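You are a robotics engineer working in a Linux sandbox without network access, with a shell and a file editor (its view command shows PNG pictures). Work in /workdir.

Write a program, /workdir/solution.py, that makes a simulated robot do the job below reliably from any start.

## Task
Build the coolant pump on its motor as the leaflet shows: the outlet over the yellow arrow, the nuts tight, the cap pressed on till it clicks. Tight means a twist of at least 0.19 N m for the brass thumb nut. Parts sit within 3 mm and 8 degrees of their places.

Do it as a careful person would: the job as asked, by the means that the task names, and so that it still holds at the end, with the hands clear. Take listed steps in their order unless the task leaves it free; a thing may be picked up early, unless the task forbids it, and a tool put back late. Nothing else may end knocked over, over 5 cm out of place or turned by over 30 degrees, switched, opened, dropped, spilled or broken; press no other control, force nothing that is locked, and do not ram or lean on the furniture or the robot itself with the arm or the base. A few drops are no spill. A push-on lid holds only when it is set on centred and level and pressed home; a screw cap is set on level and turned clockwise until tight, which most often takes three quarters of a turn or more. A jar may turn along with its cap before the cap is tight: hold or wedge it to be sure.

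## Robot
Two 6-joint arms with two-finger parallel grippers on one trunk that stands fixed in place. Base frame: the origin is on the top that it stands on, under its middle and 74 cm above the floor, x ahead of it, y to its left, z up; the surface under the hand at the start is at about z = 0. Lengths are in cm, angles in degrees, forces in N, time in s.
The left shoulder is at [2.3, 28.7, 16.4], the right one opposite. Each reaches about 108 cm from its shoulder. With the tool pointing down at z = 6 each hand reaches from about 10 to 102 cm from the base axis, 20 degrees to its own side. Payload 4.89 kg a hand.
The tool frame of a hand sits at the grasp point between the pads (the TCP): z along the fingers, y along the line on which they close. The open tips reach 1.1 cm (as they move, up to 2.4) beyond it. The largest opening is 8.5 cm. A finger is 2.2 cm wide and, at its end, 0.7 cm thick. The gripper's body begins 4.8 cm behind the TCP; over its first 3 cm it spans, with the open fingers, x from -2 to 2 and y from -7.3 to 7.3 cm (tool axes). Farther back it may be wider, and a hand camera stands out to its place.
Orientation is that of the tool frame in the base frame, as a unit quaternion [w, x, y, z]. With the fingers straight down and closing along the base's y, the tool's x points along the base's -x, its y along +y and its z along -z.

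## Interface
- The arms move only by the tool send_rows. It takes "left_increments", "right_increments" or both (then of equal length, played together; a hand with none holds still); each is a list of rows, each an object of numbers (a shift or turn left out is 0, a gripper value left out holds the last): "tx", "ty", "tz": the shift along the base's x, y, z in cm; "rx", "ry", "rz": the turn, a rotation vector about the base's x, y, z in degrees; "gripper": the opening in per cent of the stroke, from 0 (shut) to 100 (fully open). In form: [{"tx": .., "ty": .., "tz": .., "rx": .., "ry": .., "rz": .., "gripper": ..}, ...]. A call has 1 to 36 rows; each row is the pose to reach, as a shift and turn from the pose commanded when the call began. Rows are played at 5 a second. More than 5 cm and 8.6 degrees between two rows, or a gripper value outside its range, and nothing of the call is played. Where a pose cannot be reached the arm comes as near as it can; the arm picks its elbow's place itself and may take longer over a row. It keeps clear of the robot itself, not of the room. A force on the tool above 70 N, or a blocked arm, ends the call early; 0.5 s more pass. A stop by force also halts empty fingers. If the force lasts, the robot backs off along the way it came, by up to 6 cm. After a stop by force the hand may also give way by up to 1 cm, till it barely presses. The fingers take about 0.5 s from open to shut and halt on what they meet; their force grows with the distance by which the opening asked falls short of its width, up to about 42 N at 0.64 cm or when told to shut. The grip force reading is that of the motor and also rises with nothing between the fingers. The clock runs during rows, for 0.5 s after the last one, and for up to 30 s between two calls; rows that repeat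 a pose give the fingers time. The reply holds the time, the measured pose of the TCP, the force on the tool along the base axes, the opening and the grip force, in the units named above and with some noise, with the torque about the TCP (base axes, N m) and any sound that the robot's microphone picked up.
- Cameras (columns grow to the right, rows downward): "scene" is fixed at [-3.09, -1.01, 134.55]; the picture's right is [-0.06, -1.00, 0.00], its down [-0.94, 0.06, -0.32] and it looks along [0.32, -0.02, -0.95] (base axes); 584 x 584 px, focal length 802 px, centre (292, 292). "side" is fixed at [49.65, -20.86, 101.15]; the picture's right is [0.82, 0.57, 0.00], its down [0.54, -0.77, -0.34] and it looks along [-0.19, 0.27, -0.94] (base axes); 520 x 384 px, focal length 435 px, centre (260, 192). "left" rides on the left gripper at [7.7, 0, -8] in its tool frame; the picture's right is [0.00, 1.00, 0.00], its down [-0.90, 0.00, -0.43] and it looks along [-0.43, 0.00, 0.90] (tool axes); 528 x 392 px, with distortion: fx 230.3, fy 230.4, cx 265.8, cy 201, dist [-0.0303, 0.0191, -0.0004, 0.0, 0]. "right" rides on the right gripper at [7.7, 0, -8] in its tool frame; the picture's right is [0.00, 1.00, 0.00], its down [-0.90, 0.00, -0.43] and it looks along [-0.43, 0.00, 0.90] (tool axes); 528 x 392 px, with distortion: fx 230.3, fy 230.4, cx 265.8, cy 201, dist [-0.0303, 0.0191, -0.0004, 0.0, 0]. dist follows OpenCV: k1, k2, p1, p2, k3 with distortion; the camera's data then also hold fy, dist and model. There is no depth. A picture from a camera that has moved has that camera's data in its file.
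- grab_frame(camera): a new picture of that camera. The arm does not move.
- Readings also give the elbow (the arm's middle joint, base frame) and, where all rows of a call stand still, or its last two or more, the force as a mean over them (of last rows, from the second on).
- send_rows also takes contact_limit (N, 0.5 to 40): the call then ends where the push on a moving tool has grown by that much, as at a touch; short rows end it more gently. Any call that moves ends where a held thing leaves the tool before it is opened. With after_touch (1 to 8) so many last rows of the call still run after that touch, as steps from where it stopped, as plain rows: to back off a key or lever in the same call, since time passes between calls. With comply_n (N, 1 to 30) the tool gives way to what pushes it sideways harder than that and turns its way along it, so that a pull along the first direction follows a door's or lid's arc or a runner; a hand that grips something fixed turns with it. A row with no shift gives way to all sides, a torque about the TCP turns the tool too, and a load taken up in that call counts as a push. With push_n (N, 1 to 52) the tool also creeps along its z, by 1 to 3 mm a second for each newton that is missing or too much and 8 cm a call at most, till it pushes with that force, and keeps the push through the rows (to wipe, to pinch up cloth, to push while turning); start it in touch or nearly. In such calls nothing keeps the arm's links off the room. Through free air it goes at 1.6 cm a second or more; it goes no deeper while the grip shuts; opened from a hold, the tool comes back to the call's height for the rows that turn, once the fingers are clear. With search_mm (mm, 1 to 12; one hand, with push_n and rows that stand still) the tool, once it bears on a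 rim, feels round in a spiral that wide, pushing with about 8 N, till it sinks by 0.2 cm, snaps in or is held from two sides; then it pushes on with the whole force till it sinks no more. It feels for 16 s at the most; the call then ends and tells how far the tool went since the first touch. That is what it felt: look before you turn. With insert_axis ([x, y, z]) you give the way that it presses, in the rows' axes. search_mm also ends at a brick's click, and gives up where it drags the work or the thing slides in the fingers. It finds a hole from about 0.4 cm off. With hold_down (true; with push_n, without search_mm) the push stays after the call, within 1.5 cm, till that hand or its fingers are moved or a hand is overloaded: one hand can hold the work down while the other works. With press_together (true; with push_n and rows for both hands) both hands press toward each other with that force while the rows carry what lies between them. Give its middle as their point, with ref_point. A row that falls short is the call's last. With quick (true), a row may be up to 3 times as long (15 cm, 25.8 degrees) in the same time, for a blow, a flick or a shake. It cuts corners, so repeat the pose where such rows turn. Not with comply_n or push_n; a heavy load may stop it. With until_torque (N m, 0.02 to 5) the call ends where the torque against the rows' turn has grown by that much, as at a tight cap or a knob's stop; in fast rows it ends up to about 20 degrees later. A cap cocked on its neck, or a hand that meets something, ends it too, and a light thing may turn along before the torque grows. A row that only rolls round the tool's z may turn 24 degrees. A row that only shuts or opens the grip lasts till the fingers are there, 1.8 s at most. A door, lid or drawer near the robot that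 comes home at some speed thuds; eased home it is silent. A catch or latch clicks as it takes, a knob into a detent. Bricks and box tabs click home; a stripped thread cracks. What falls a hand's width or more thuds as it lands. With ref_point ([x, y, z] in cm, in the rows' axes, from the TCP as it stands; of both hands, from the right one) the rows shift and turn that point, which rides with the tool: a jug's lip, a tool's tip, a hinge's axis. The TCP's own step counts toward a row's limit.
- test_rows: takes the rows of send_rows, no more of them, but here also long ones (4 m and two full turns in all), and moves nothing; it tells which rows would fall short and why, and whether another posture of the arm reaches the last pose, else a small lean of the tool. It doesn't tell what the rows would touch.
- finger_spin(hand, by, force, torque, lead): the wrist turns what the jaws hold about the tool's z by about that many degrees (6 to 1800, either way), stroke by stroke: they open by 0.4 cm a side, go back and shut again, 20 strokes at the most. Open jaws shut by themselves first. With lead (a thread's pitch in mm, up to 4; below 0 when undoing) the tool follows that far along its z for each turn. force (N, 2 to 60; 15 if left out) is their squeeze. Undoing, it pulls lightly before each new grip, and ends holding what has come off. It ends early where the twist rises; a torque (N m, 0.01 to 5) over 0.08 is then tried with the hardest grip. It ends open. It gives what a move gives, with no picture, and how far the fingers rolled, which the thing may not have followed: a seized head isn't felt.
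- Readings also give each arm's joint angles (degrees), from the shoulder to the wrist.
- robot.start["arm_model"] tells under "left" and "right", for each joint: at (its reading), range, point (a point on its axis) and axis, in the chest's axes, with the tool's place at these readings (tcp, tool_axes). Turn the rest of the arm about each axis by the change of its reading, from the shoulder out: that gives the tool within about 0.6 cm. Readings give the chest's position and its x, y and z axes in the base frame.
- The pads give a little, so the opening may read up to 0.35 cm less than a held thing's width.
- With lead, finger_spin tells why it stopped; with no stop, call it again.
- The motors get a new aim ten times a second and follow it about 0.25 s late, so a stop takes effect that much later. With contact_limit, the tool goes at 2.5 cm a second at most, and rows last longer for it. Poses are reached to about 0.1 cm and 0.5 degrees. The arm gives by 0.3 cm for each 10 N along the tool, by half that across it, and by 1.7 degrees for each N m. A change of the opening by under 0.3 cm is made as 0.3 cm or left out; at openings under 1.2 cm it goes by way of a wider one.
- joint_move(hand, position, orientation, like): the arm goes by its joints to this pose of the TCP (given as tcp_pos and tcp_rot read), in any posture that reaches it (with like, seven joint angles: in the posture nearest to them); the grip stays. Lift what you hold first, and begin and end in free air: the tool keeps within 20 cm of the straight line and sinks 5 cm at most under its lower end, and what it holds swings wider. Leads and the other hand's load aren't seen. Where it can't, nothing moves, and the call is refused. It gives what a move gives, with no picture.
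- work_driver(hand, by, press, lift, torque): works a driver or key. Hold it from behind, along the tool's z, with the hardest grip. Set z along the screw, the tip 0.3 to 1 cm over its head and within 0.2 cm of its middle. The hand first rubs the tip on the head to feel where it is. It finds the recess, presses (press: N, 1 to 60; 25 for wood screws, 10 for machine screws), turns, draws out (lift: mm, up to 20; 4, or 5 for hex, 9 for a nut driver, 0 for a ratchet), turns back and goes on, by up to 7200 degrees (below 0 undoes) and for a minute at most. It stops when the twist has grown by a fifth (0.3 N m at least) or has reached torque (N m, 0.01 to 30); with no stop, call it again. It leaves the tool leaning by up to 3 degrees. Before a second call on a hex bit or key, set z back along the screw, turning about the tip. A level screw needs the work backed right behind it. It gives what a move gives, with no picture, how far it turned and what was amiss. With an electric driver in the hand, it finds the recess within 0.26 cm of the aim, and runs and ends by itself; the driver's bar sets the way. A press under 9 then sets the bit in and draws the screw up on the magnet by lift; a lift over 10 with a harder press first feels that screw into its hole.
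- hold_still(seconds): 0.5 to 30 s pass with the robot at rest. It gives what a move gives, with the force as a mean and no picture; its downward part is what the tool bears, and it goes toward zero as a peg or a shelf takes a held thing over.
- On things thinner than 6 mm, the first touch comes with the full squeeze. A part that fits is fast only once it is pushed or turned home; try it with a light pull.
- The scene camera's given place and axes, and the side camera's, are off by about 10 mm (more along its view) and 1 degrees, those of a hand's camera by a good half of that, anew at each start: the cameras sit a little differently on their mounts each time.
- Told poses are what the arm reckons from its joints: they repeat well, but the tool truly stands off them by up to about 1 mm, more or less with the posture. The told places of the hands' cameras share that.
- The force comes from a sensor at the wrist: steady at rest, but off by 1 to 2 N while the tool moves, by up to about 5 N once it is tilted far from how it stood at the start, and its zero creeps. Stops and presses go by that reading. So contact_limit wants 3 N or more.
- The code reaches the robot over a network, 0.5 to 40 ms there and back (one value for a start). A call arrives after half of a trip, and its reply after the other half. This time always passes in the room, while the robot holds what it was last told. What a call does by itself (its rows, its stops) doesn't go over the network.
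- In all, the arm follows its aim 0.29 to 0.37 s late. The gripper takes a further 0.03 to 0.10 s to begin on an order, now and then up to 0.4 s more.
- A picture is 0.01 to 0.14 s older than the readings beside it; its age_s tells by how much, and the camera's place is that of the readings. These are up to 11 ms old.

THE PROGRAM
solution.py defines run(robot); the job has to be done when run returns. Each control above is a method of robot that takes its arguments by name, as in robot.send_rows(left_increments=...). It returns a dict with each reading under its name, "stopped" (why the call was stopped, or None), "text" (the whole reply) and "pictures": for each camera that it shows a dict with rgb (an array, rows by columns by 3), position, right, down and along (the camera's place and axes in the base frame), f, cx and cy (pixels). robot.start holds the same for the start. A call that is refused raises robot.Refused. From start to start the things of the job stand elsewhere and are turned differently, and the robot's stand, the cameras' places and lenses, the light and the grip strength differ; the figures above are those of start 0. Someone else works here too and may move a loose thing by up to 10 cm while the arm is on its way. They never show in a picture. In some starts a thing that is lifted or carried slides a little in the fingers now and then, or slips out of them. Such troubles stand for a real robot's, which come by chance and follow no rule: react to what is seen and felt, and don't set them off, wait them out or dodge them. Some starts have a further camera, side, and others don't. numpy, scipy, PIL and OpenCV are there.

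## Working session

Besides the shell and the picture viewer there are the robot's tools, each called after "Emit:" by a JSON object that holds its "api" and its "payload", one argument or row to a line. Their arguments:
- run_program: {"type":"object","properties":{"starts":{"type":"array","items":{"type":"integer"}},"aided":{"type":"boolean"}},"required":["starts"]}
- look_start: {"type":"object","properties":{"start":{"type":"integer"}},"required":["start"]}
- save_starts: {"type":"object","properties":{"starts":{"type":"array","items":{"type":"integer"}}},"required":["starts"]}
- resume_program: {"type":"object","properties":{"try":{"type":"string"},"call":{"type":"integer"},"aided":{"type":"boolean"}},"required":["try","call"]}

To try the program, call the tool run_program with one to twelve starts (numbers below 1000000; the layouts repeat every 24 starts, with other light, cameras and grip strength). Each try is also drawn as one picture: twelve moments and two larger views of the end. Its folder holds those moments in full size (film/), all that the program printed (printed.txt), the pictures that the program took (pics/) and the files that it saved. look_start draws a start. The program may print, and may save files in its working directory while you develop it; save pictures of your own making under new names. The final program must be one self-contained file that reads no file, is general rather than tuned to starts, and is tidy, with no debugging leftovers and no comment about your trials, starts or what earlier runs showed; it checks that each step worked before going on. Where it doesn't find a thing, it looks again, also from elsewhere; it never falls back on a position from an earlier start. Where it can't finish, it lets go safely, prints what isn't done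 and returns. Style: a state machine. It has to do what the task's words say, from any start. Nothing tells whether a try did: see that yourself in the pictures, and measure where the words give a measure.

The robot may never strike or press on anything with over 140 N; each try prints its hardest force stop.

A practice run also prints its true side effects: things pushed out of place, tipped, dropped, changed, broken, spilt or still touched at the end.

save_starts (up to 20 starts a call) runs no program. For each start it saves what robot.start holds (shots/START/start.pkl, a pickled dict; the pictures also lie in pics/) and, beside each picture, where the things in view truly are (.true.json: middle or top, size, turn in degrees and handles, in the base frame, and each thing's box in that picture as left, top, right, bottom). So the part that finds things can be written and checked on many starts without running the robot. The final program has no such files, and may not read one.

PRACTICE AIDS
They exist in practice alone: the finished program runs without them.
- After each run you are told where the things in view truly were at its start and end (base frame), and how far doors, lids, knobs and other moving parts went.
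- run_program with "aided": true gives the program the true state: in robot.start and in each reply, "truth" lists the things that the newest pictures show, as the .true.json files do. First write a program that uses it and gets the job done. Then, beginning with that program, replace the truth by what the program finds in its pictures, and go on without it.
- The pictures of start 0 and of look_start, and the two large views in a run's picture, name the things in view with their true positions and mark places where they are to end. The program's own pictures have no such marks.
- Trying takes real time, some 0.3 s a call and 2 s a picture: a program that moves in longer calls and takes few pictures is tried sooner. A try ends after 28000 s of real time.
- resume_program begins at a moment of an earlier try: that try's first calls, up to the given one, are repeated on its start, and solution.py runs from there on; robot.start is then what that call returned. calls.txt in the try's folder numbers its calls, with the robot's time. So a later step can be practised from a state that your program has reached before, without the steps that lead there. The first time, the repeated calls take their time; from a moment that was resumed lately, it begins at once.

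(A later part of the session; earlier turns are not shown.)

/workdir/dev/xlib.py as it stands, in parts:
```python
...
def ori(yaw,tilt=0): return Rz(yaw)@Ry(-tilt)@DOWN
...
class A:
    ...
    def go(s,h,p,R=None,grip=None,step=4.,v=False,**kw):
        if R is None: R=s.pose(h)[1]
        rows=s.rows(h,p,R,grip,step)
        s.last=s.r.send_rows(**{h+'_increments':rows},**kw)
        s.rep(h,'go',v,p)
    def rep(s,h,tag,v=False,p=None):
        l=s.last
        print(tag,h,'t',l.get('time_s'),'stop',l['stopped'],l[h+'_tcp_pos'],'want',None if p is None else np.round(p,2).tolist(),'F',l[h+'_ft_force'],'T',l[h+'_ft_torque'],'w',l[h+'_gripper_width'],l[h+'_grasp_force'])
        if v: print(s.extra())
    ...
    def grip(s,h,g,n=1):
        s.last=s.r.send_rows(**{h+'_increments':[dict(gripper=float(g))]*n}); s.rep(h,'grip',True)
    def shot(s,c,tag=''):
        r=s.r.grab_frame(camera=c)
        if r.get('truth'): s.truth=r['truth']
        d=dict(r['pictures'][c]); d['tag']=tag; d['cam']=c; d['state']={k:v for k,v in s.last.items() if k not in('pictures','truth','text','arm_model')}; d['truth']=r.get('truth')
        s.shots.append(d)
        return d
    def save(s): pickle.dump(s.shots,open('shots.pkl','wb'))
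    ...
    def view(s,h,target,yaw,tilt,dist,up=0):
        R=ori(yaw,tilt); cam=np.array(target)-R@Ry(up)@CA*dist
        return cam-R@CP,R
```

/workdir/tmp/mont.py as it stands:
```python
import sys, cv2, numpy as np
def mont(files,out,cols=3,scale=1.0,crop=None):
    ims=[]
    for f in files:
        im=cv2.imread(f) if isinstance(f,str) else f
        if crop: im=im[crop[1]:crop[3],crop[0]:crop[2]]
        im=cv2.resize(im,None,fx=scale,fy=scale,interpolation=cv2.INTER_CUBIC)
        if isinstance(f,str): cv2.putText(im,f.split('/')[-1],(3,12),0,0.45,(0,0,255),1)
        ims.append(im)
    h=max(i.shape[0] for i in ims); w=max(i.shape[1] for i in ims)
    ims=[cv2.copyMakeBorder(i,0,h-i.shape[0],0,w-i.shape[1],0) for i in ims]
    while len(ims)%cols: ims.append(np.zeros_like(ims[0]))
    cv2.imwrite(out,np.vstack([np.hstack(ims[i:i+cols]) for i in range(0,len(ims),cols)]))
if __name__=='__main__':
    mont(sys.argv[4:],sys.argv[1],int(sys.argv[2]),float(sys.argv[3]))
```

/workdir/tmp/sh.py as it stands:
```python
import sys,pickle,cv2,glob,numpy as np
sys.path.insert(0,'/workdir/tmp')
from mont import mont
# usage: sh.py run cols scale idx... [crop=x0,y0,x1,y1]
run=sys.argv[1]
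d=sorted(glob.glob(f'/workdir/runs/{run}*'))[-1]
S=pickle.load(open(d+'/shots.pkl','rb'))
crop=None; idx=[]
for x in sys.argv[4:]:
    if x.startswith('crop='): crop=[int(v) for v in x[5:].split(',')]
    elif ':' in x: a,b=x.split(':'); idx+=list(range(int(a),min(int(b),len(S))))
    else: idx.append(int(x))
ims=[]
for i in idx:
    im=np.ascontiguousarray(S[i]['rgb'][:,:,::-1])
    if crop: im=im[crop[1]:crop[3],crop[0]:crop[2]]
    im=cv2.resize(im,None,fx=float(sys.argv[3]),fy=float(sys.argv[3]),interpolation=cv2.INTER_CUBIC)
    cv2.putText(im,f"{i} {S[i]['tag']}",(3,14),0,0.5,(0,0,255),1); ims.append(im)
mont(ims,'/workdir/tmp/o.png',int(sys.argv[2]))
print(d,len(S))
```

View /workdir/tmp/o1.png

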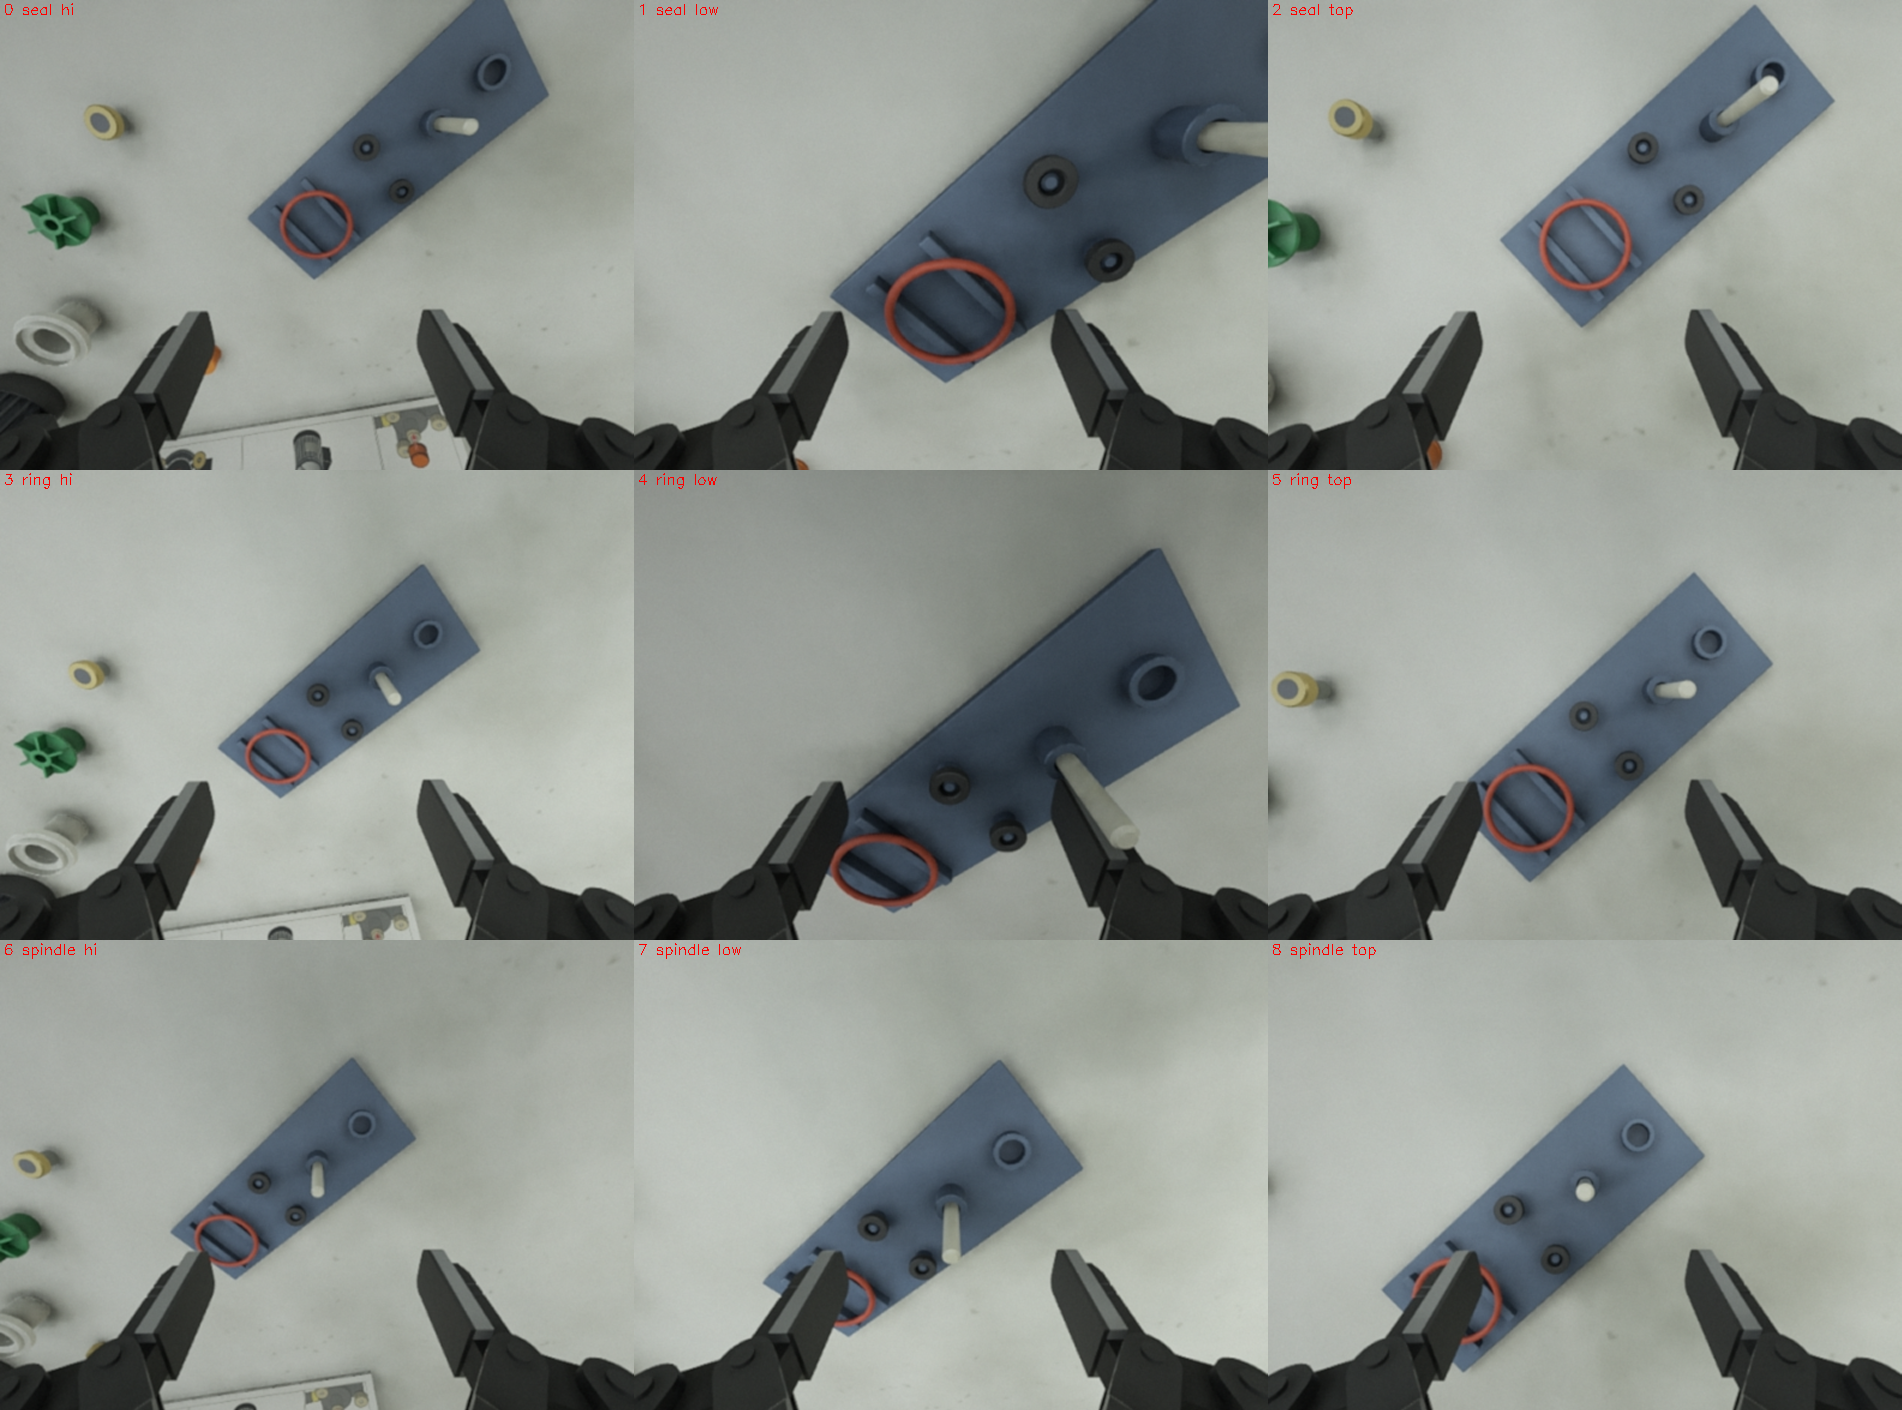

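View /workdir/tmp/o2.png

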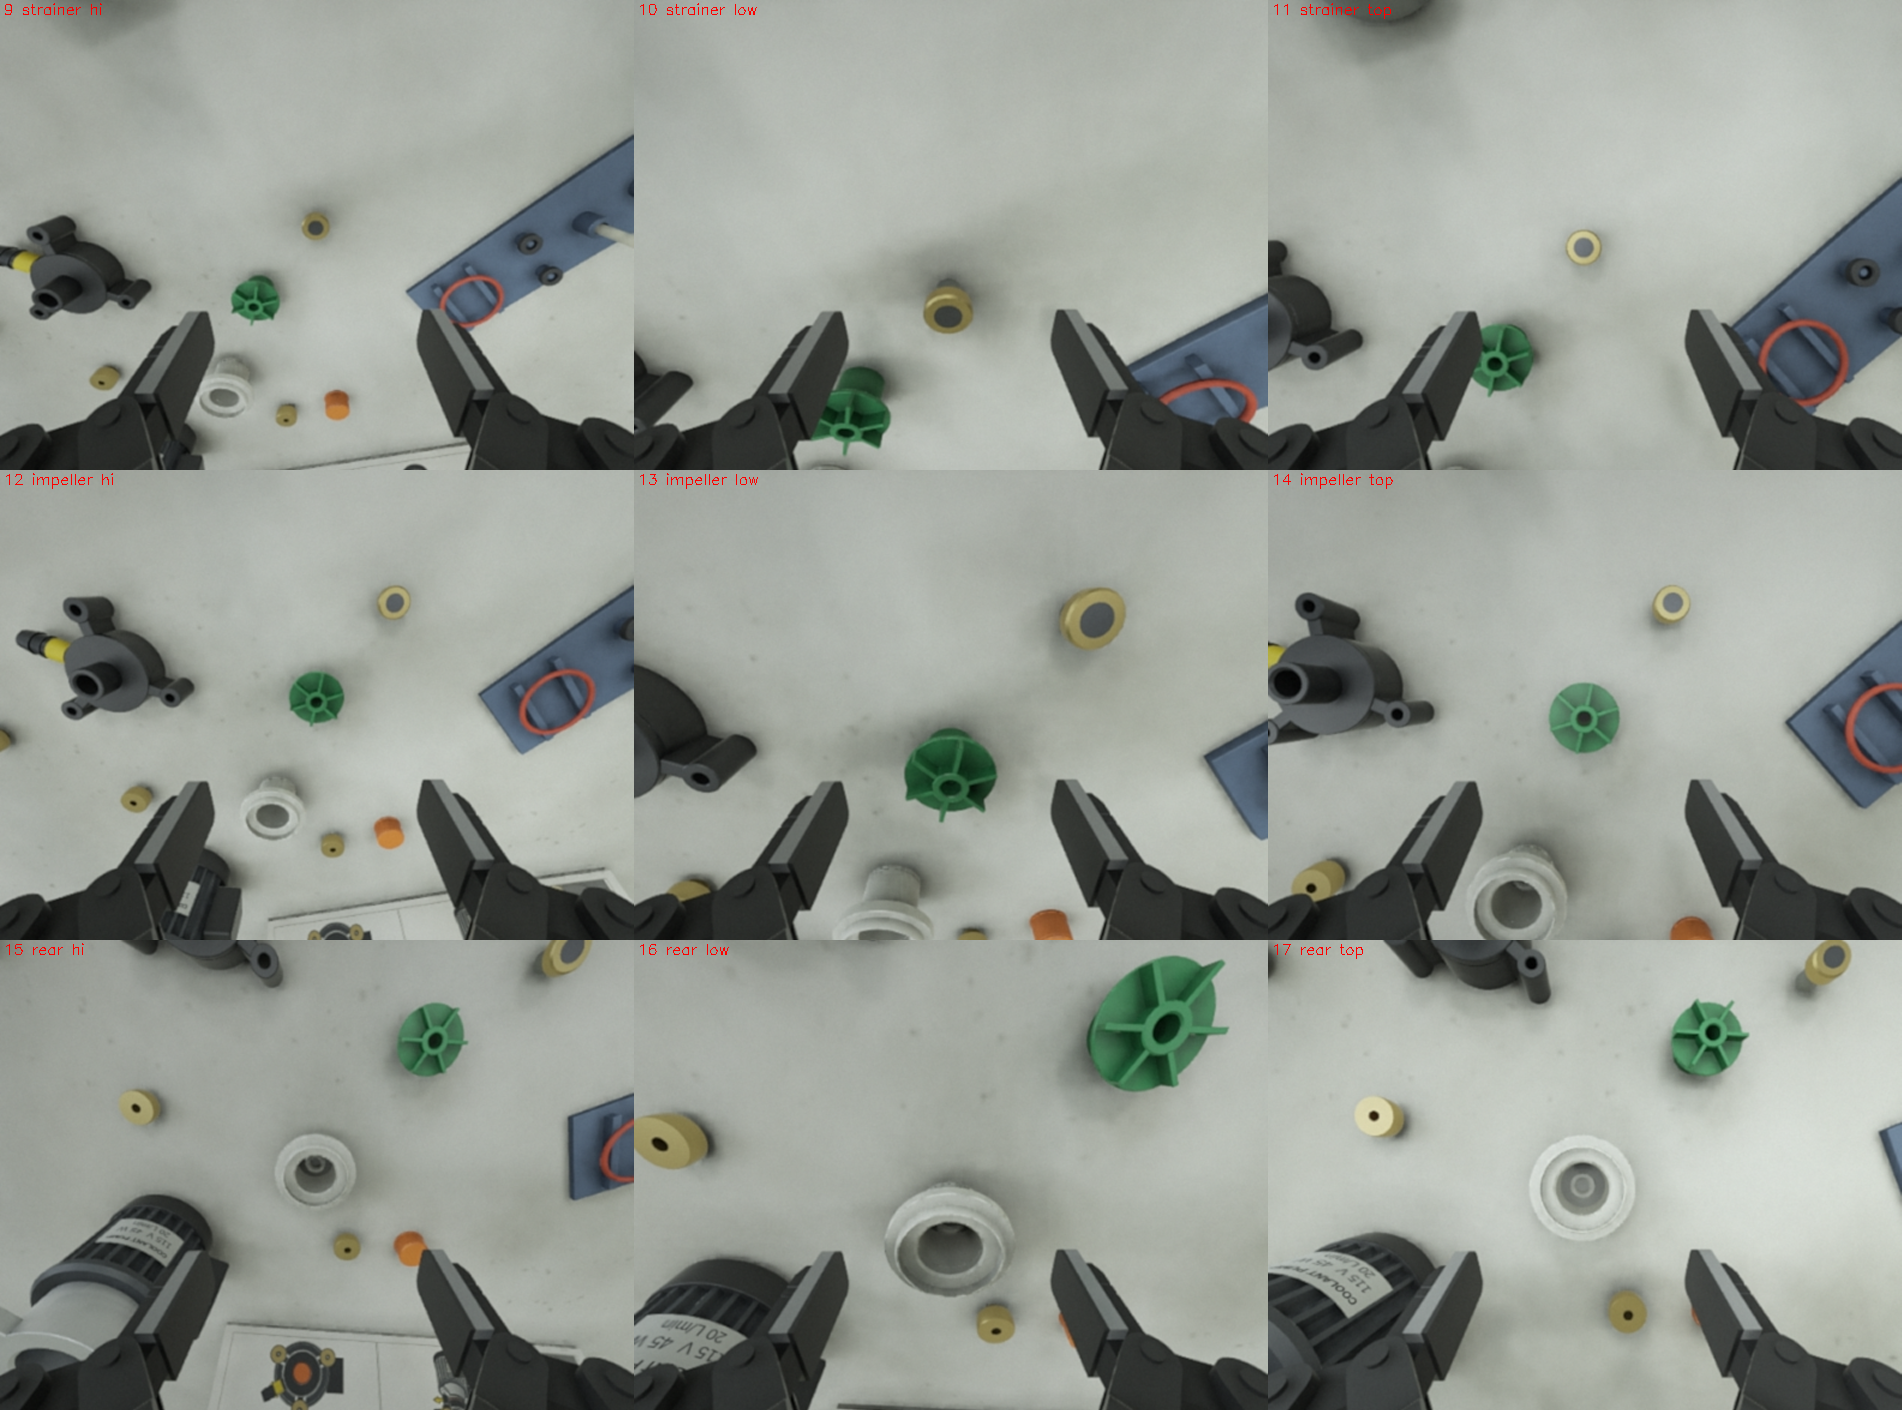

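View /workdir/tmp/o.png

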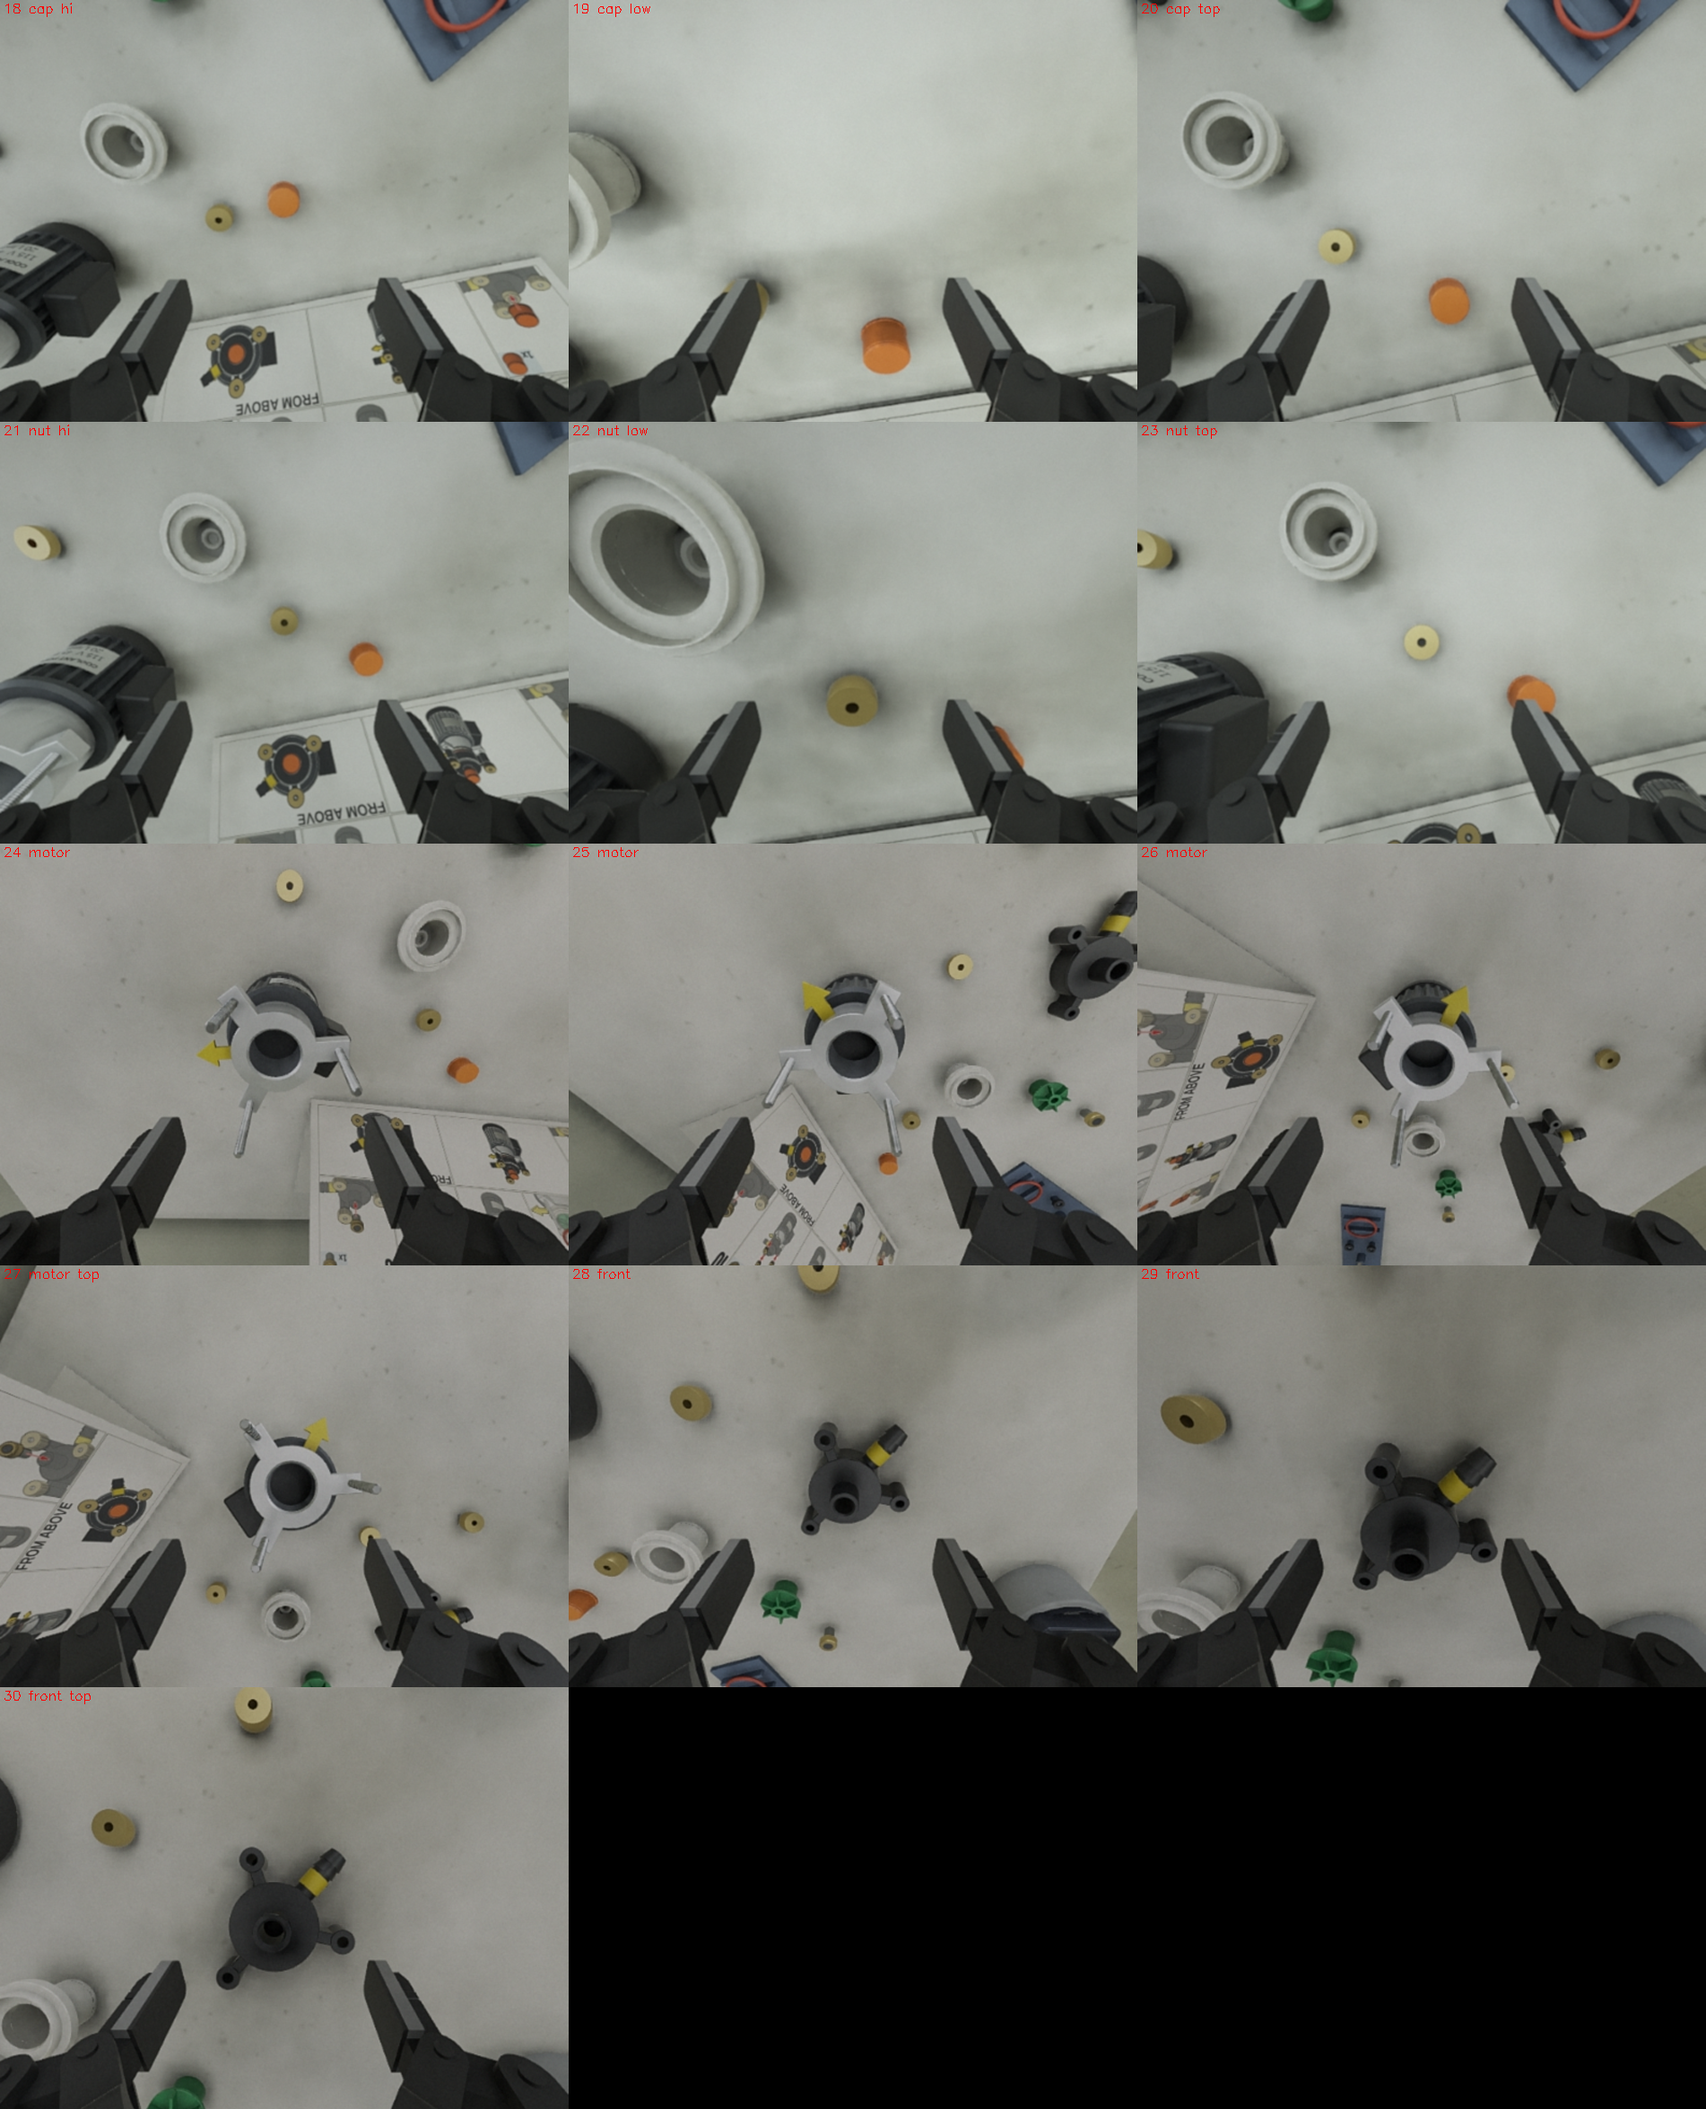

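```bash
cd /workdir; cat > solution.py <<'E'
import sys; sys.path.insert(0,'/workdir/dev')
from xlib import *
def run(robot):
    a=A(robot)
    for h in ('left','right'):
        if h=='right': a.go('left',[40,35,34],ori(0))
        for (x,y,z,yaw,tilt) in [(54,0,32,0,0),(54,0,32,45,0),(54,0,32,90,0),(54,0,32,-45,0),(54,0,32,-90,0),(54,0,32,0,20),(54,0,22,0,20),(54,0,22,0,0),(54,8,22,-30,10),(54,-8,24,30,10),(58,0,30,0,-15),(56,0,26,0,35)]:
            a.go(h,[x,y,z],ori(yaw,tilt)); a.shot(h,'cal')
        a.go(h,[50,0,32],ori(0))
    h='right'
    a.go(h,[50,-40,30],ori(0))
    a.go(h,[50,-42,6],ori(0))
    for g in (100,80,60,40,25,10,0):
        a.grip(h,g,2); a.shot(h,f'grip{g}')
        a.go(h,[50,-42,3],ori(0))
        a.go(h,[50,-42,0.3],ori(0),step=0.15,contact_limit=4,v=True)
        a.last=robot.hold_still(seconds=0.5); a.rep(h,'hold')
        a.go(h,[50,-42,6],ori(0))
    a.grip(h,100,2)
    # motor from the side
    c=np.array([44.0,-21.7,0])
    a.go(h,[44,-42,18],ori(90,30))
    for z,tilt,d in [(14,62,17),(8,62,19),(14,40,17)]:
        p,R=a.view(h,c+[0,0,z],90,tilt,d+2); a.go(h,p,R); a.shot(h,'motor side')
    a.go(h,[44,-42,30],ori(90,30))
    a.save()
E
```

```text
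(no output)
```

Emit:
{"api": "run_program", "payload": {
  "starts": [0],
  "aided": true
}}

```text
start 0: the program ran to its end; ended at 117 s after 104 calls; force stops 0; side effects: none; picture: runs/005_start0/film.png
truly, at the start (base frame, cm): pump motor middle [44.3, -22.5, 8.9], turned -116.0 degrees; white rear casing middle [36.2, -8.8, 2.1], turned -138.0 degrees; ceramic spindle middle [30.8, 26.5, 3.4], turned -68.0 degrees; carbon thrust ring middle [30.6, 21.6, 1.7], turned -68.0 degrees; carbon thrust ring middle [34.5, 23.2, 1.7], turned -68.0 degrees; green impeller middle [27.5, -1.5, 1.5], turned 87.0 degrees; red casing seal middle [34.9, 16.3, 1.6], turned -68.0 degrees; black front casing middle [20.2, -16.2, 2.3], turned -163.0 degrees; brass inlet strainer middle [23.0, 5.8, 1.1], turned -51.0 degrees; brass thumb nut middle [44.5, -6.0, 0.8], turned -74.0 degrees; brass thumb nut middle [31.7, -21.7, 0.8], turned 28.0 degrees; brass thumb nut middle [21.8, -29.4, 0.8], turned -66.0 degrees; orange inlet cap middle [44.9, 0.2, 0.9], turned -149.0 degrees; pump leaflet middle [67.5, 0.9, 13.3], turned -97.0 degrees; pump parts board middle [32.3, 22.8, 1.1], turned -68.0 degrees
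truly, at the end (base frame, cm): pump motor middle [44.3, -22.5, 8.9], turned -116.0 degrees; white rear casing middle [36.2, -8.8, 2.1], turned -138.0 degrees; ceramic spindle middle [30.8, 26.5, 3.4], turned -68.0 degrees; carbon thrust ring middle [30.6, 21.6, 1.7], turned -68.0 degrees; carbon thrust ring middle [34.5, 23.2, 1.7], turned -68.0 degrees; green impeller middle [27.5, -1.5, 1.5], turned 87.0 degrees; red casing seal middle [34.9, 16.3, 1.6], turned -68.0 degrees; black front casing middle [20.2, -16.2, 2.3], turned -163.0 degrees; brass inlet strainer middle [23.0, 5.8, 1.1], turned -51.0 degrees; brass thumb nut middle [44.5, -6.0, 0.8], turned -74.0 degrees; brass thumb nut middle [31.7, -21.7, 0.8], turned 28.0 degrees; brass thumb nut middle [21.8, -29.4, 0.8], turned -66.0 degrees; orange inlet cap middle [44.9, 0.2, 0.9], turned -149.0 degrees; pump parts board middle [32.3, 22.8, 1.1], turned -68.0 degrees
l changed by as much as was asked; the commanded pose now lies on the row's line, as far along as the tool got [50.05, -42.02, 2.43] want [50.0, -42.0, 0.3] F [0.0, 0.6, 0.7] T [-0.07, -0.01, 0.01] w 0.82 0.1
right joints allow a turn about the tool's z of: [190.0, -150.0] | stopped in row 6 (right hand): the force on the tool changed by as much as was asked; the commanded pose now lies on the row's line, as far along as the tool got
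hold right t 99.6 stop None [50.05, -42.02, 2.43] want None F [0.0, 0.8, 0.2] T [-0.11, -0.01, 0.01] w 0.82 0.1
go right t 100.5 stop None [49.95, -42.02, 6.05] want [50, -42, 6] F [0.1, 0.3, -0.6] T [-0.04, 0.01, -0.01] w 0.82 0.0
grip right t 101.7 stop None [49.95, -42.02, 6.04] want None F [0.4, 0.3, -0.8] T [-0.05, 0.05, 0.0] w 0.0 33.6
right joints allow a turn about the tool's z of: [190.0, -150.0]
go right t 102.6 stop None [50.01, -41.92, 2.94] want [50, -42, 3] F [0.0, 0.2, 0.1] T [-0.04, 0.0, 0.0] w 0.0 33.7
go right t 104.4 stop stopped in row 7 (right hand): the force on the tool changed by as much as was asked; the commanded pose now lies on the row's line, as far along as the tool got [50.06, -41.93, 2.4] want [50.0, -42.0, 0.3] F [0.6, 0.1, 0.9] T [-0.04, 0.06, 0.01] w 0.0 34.0
right joints allow a turn about the tool's z of: [190.0, -150.0] | stopped in row 7 (right hand): the force on the tool changed by as much as was asked; the commanded pose now lies on the row's line, as far along as the tool got
hold right t 105.5 stop None [50.05, -41.93, 2.4] want None F [0.0, 0.4, 0.6] T [-0.06, 0.03, 0.01] w 0.0 33.8
go right t 106.3 stop None [49.98, -42.05, 6.0] want [50, -42, 6] F [0.6, 0.1, -0.4] T [-0.01, 0.1, 0.0] w 0.0 33.7
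grip right t 108.0 stop None [49.98, -42.03, 5.98] want None F [0.4, 0.1, -0.6] T [-0.01, 0.06, 0.0] w 8.51 0.0
right joints allow a turn about the tool's z of: [190.0, -150.0]
go right t 111.0 stop None [44.01, -42.04, 18.09] want [44, -42, 18] F [0.3, 0.7, -0.2] T [-0.07, 0.08, 0.04] w 8.51 0.1
go right t 112.6 stop None [43.98, -29.99, 17.85] want [44.0, -30.01, 17.88] F [1.2, 0.3, 0.5] T [-0.08, 0.16, 0.19] w 8.51 0.0
go right t 113.7 stop None [44.02, -32.02, 11.92] want [44.0, -32.0, 11.97] F [1.6, 0.8, 1.5] T [-0.24, 0.21, 0.28] w 8.51 0.1
go right t 115.1 stop None [43.94, -27.92, 20.76] want [44.0, -27.95, 20.71] F [0.6, 0.9, 0.1] T [-0.11, 0.11, 0.08] w 8.51 0.1
go right t 116.8 stop None [44.01, -42.05, 29.96] want [44, -42, 30] F [0.7, 0.6, 0.5] T [-0.12, 0.12, 0.07] w 8.51 0.0
```

```bash
cd /workdir; d=$(ls -d runs/* | tail -1); tail -n +28 $d/printed.txt | grep -v '^left joints\|^right joints' | cut -c1-260; python3 tmp/sh.py $(basename $d) 3 1.2 24 27 30 31:34
```

```text
go right t 60.1 stop None [49.91, -39.97, 30.01] want [50, -40, 30] F [0.3, 0.6, -0.1] T [-0.1, 0.05, 0.01] w 8.51 0.0
go right t 62.1 stop None [50.04, -41.99, 5.94] want [50, -42, 6] F [0.4, 0.1, 0.4] T [-0.01, 0.05, 0.0] w 8.51 0.1
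grip right t 63.2 stop None [50.04, -41.99, 5.98] want None F [0.2, 0.1, 0.7] T [0.01, 0.02, 0.0] w 8.51 0.1
go right t 64.0 stop None [50.01, -41.99, 3.0] want [50, -42, 3] F [0.3, 0.1, 0.0] T [-0.01, 0.05, 0.01] w 8.51 0.0
go right t 67.7 stop stopped in row 16 (right hand): the force on the tool changed by as much as was asked; the commanded pose now lies on the row's line, as far along as the tool got [50.04, -41.99, 1.09] want [50.0, -42.0, 0.3] F [0.2, -0.2, 1.1] T [0.0, 0.0
hold right t 68.7 stop None [50.04, -41.98, 1.1] want None F [0.1, -0.1, 0.4] T [-0.01, 0.01, 0.01] w 8.51 0.1
go right t 69.8 stop None [49.97, -41.94, 6.03] want [50, -42, 6] F [0.1, 0.0, -0.6] T [0.0, 0.04, 0.0] w 8.51 0.1
grip right t 71.0 stop None [49.98, -42.04, 6.02] want None F [0.2, 0.0, -0.5] T [0.01, 0.03, -0.01] w 6.8 0.1
go right t 71.9 stop None [50.01, -41.93, 2.97] want [50, -42, 3] F [0.0, 0.3, 0.0] T [-0.05, 0.0, 0.0] w 6.8 0.0
go right t 74.7 stop stopped in row 12 (right hand): the force on the tool changed by as much as was asked; the commanded pose now lies on the row's line, as far along as the tool got [50.04, -42.04, 1.66] want [50.0, -42.0, 0.3] F [0.2, -0.1, 1.0] T [0.02, 0.
hold right t 75.7 stop None [50.03, -42.04, 1.66] want None F [0.4, -0.1, 0.8] T [0.01, 0.03, 0.0] w 6.8 0.0
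go right t 76.8 stop None [49.99, -41.92, 6.06] want [50, -42, 6] F [0.4, -0.2, -0.8] T [0.02, 0.05, -0.01] w 6.8 0.1
grip right t 78.0 stop None [49.99, -41.92, 6.06] want None F [0.2, -0.3, -1.2] T [0.03, 0.03, 0.0] w 5.12 0.0
go right t 78.9 stop None [49.97, -42.01, 2.95] want [50, -42, 3] F [0.2, -0.2, 0.0] T [0.04, 0.04, 0.01] w 5.12 0.2
go right t 81.2 stop stopped in row 9 (right hand): the force on the tool changed by as much as was asked; the commanded pose now lies on the row's line, as far along as the tool got [49.99, -42.02, 2.07] want [50.0, -42.0, 0.3] F [0.3, 0.4, 1.3] T [-0.04, 0.0
hold right t 82.2 stop None [49.99, -42.03, 2.08] want None F [0.0, 0.1, 0.6] T [0.0, 0.02, 0.0] w 5.12 0.1
go right t 83.0 stop None [49.98, -42.02, 6.04] want [50, -42, 6] F [0.4, 0.0, 0.0] T [0.01, 0.06, -0.01] w 5.12 0.0
grip right t 84.3 stop None [49.97, -42.05, 5.94] want None F [0.1, 0.1, -0.1] T [-0.01, 0.01, -0.01] w 3.4 0.1
go right t 85.2 stop None [50.01, -41.97, 3.08] want [50, -42, 3] F [0.8, -0.3, 0.3] T [0.04, 0.12, 0.01] w 3.4 0.0
go right t 87.2 stop stopped in row 8 (right hand): the force on the tool changed by as much as was asked; the commanded pose now lies on the row's line, as far along as the tool got [50.06, -41.96, 2.32] want [50.0, -42.0, 0.3] F [0.2, 0.0, 0.3] T [-0.01, 0.0
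hold right t 88.2 stop None [50.06, -41.96, 2.32] want None F [0.1, 0.0, -0.1] T [-0.01, 0.01, 0.02] w 3.4 0.2
go right t 89.0 stop None [49.93, -42.03, 6.02] want [50, -42, 6] F [0.0, 0.3, -0.8] T [-0.04, 0.01, -0.02] w 3.4 0.0
grip right t 90.3 stop None [49.93, -42.03, 6.03] want None F [0.1, 0.5, -0.4] T [-0.07, 0.01, -0.02] w 2.11 0.0
go right t 91.2 stop None [49.98, -41.93, 2.93] want [50, -42, 3] F [0.3, 0.2, -0.2] T [-0.03, 0.05, 0.01] w 2.11 0.0
go right t 92.9 stop stopped in row 6 (right hand): the force on the tool changed by as much as was asked; the commanded pose now lies on the row's line, as far along as the tool got [49.99, -41.96, 2.42] want [50.0, -42.0, 0.3] F [-0.1, -0.1, 0.4] T [0.03, -0
hold right t 93.9 stop None [49.99, -41.96, 2.42] want None F [0.0, -0.1, 0.3] T [0.02, -0.01, 0.01] w 2.11 0.0
go right t 94.7 stop None [50.03, -42.05, 5.98] want [50, -42, 6] F [-0.2, 0.2, -0.8] T [-0.03, -0.03, 0.0] w 2.11 0.0
grip right t 96.0 stop None [50.02, -42.05, 5.98] want None F [0.3, 0.2, -0.9] T [-0.04, 0.03, 0.0] w 0.82 0.1
go right t 96.8 stop None [50.01, -42.0, 2.99] want [50, -42, 3] F [0.1, -0.6, -0.2] T [0.06, 0.02, 0.01] w 0.82 0.0
go right t 98.6 stop stopped in row 6 (right hand): the force on the tool changed by as much as was asked; the commanded pose now lies on the row's line, as far along as the tool got [50.05, -42.02, 2.43] want [50.0, -42.0, 0.3] F [0.0, 0.6, 0.7] T [-0.07, -0.
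hold right t 99.6 stop None [50.05, -42.02, 2.43] want None F [0.0, 0.8, 0.2] T [-0.11, -0.01, 0.01] w 0.82 0.1
go right t 100.5 stop None [49.95, -42.02, 6.05] want [50, -42, 6] F [0.1, 0.3, -0.6] T [-0.04, 0.01, -0.01] w 0.82 0.0
grip right t 101.7 stop None [49.95, -42.02, 6.04] want None F [0.4, 0.3, -0.8] T [-0.05, 0.05, 0.0] w 0.0 33.6
go right t 102.6 stop None [50.01, -41.92, 2.94] want [50, -42, 3] F [0.0, 0.2, 0.1] T [-0.04, 0.0, 0.0] w 0.0 33.7
go right t 104.4 stop stopped in row 7 (right hand): the force on the tool changed by as much as was asked; the commanded pose now lies on the row's line, as far along as the tool got [50.06, -41.93, 2.4] want [50.0, -42.0, 0.3] F [0.6, 0.1, 0.9] T [-0.04, 0.0
hold right t 105.5 stop None [50.05, -41.93, 2.4] want None F [0.0, 0.4, 0.6] T [-0.06, 0.03, 0.01] w 0.0 33.8
go right t 106.3 stop None [49.98, -42.05, 6.0] want [50, -42, 6] F [0.6, 0.1, -0.4] T [-0.01, 0.1, 0.0] w 0.0 33.7
grip right t 108.0 stop None [49.98, -42.03, 5.98] want None F [0.4, 0.1, -0.6] T [-0.01, 0.06, 0.0] w 8.51 0.0
go right t 111.0 stop None [44.01, -42.04, 18.09] want [44, -42, 18] F [0.3, 0.7, -0.2] T [-0.07, 0.08, 0.04] w 8.51 0.1
go right t 112.6 stop None [43.98, -29.99, 17.85] want [44.0, -30.01, 17.88] F [1.2, 0.3, 0.5] T [-0.08, 0.16, 0.19] w 8.51 0.0
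go right t 113.7 stop None [44.02, -32.02, 11.92] want [44.0, -32.0, 11.97] F [1.6, 0.8, 1.5] T [-0.24, 0.21, 0.28] w 8.51 0.1
go right t 115.1 stop None [43.94, -27.92, 20.76] want [44.0, -27.95, 20.71] F [0.6, 0.9, 0.1] T [-0.11, 0.11, 0.08] w 8.51 0.1
go right t 116.8 stop None [44.01, -42.05, 29.96] want [44, -42, 30] F [0.7, 0.6, 0.5] T [-0.12, 0.12, 0.07] w 8.51 0.0
/workdir/runs/005_start0 34
```

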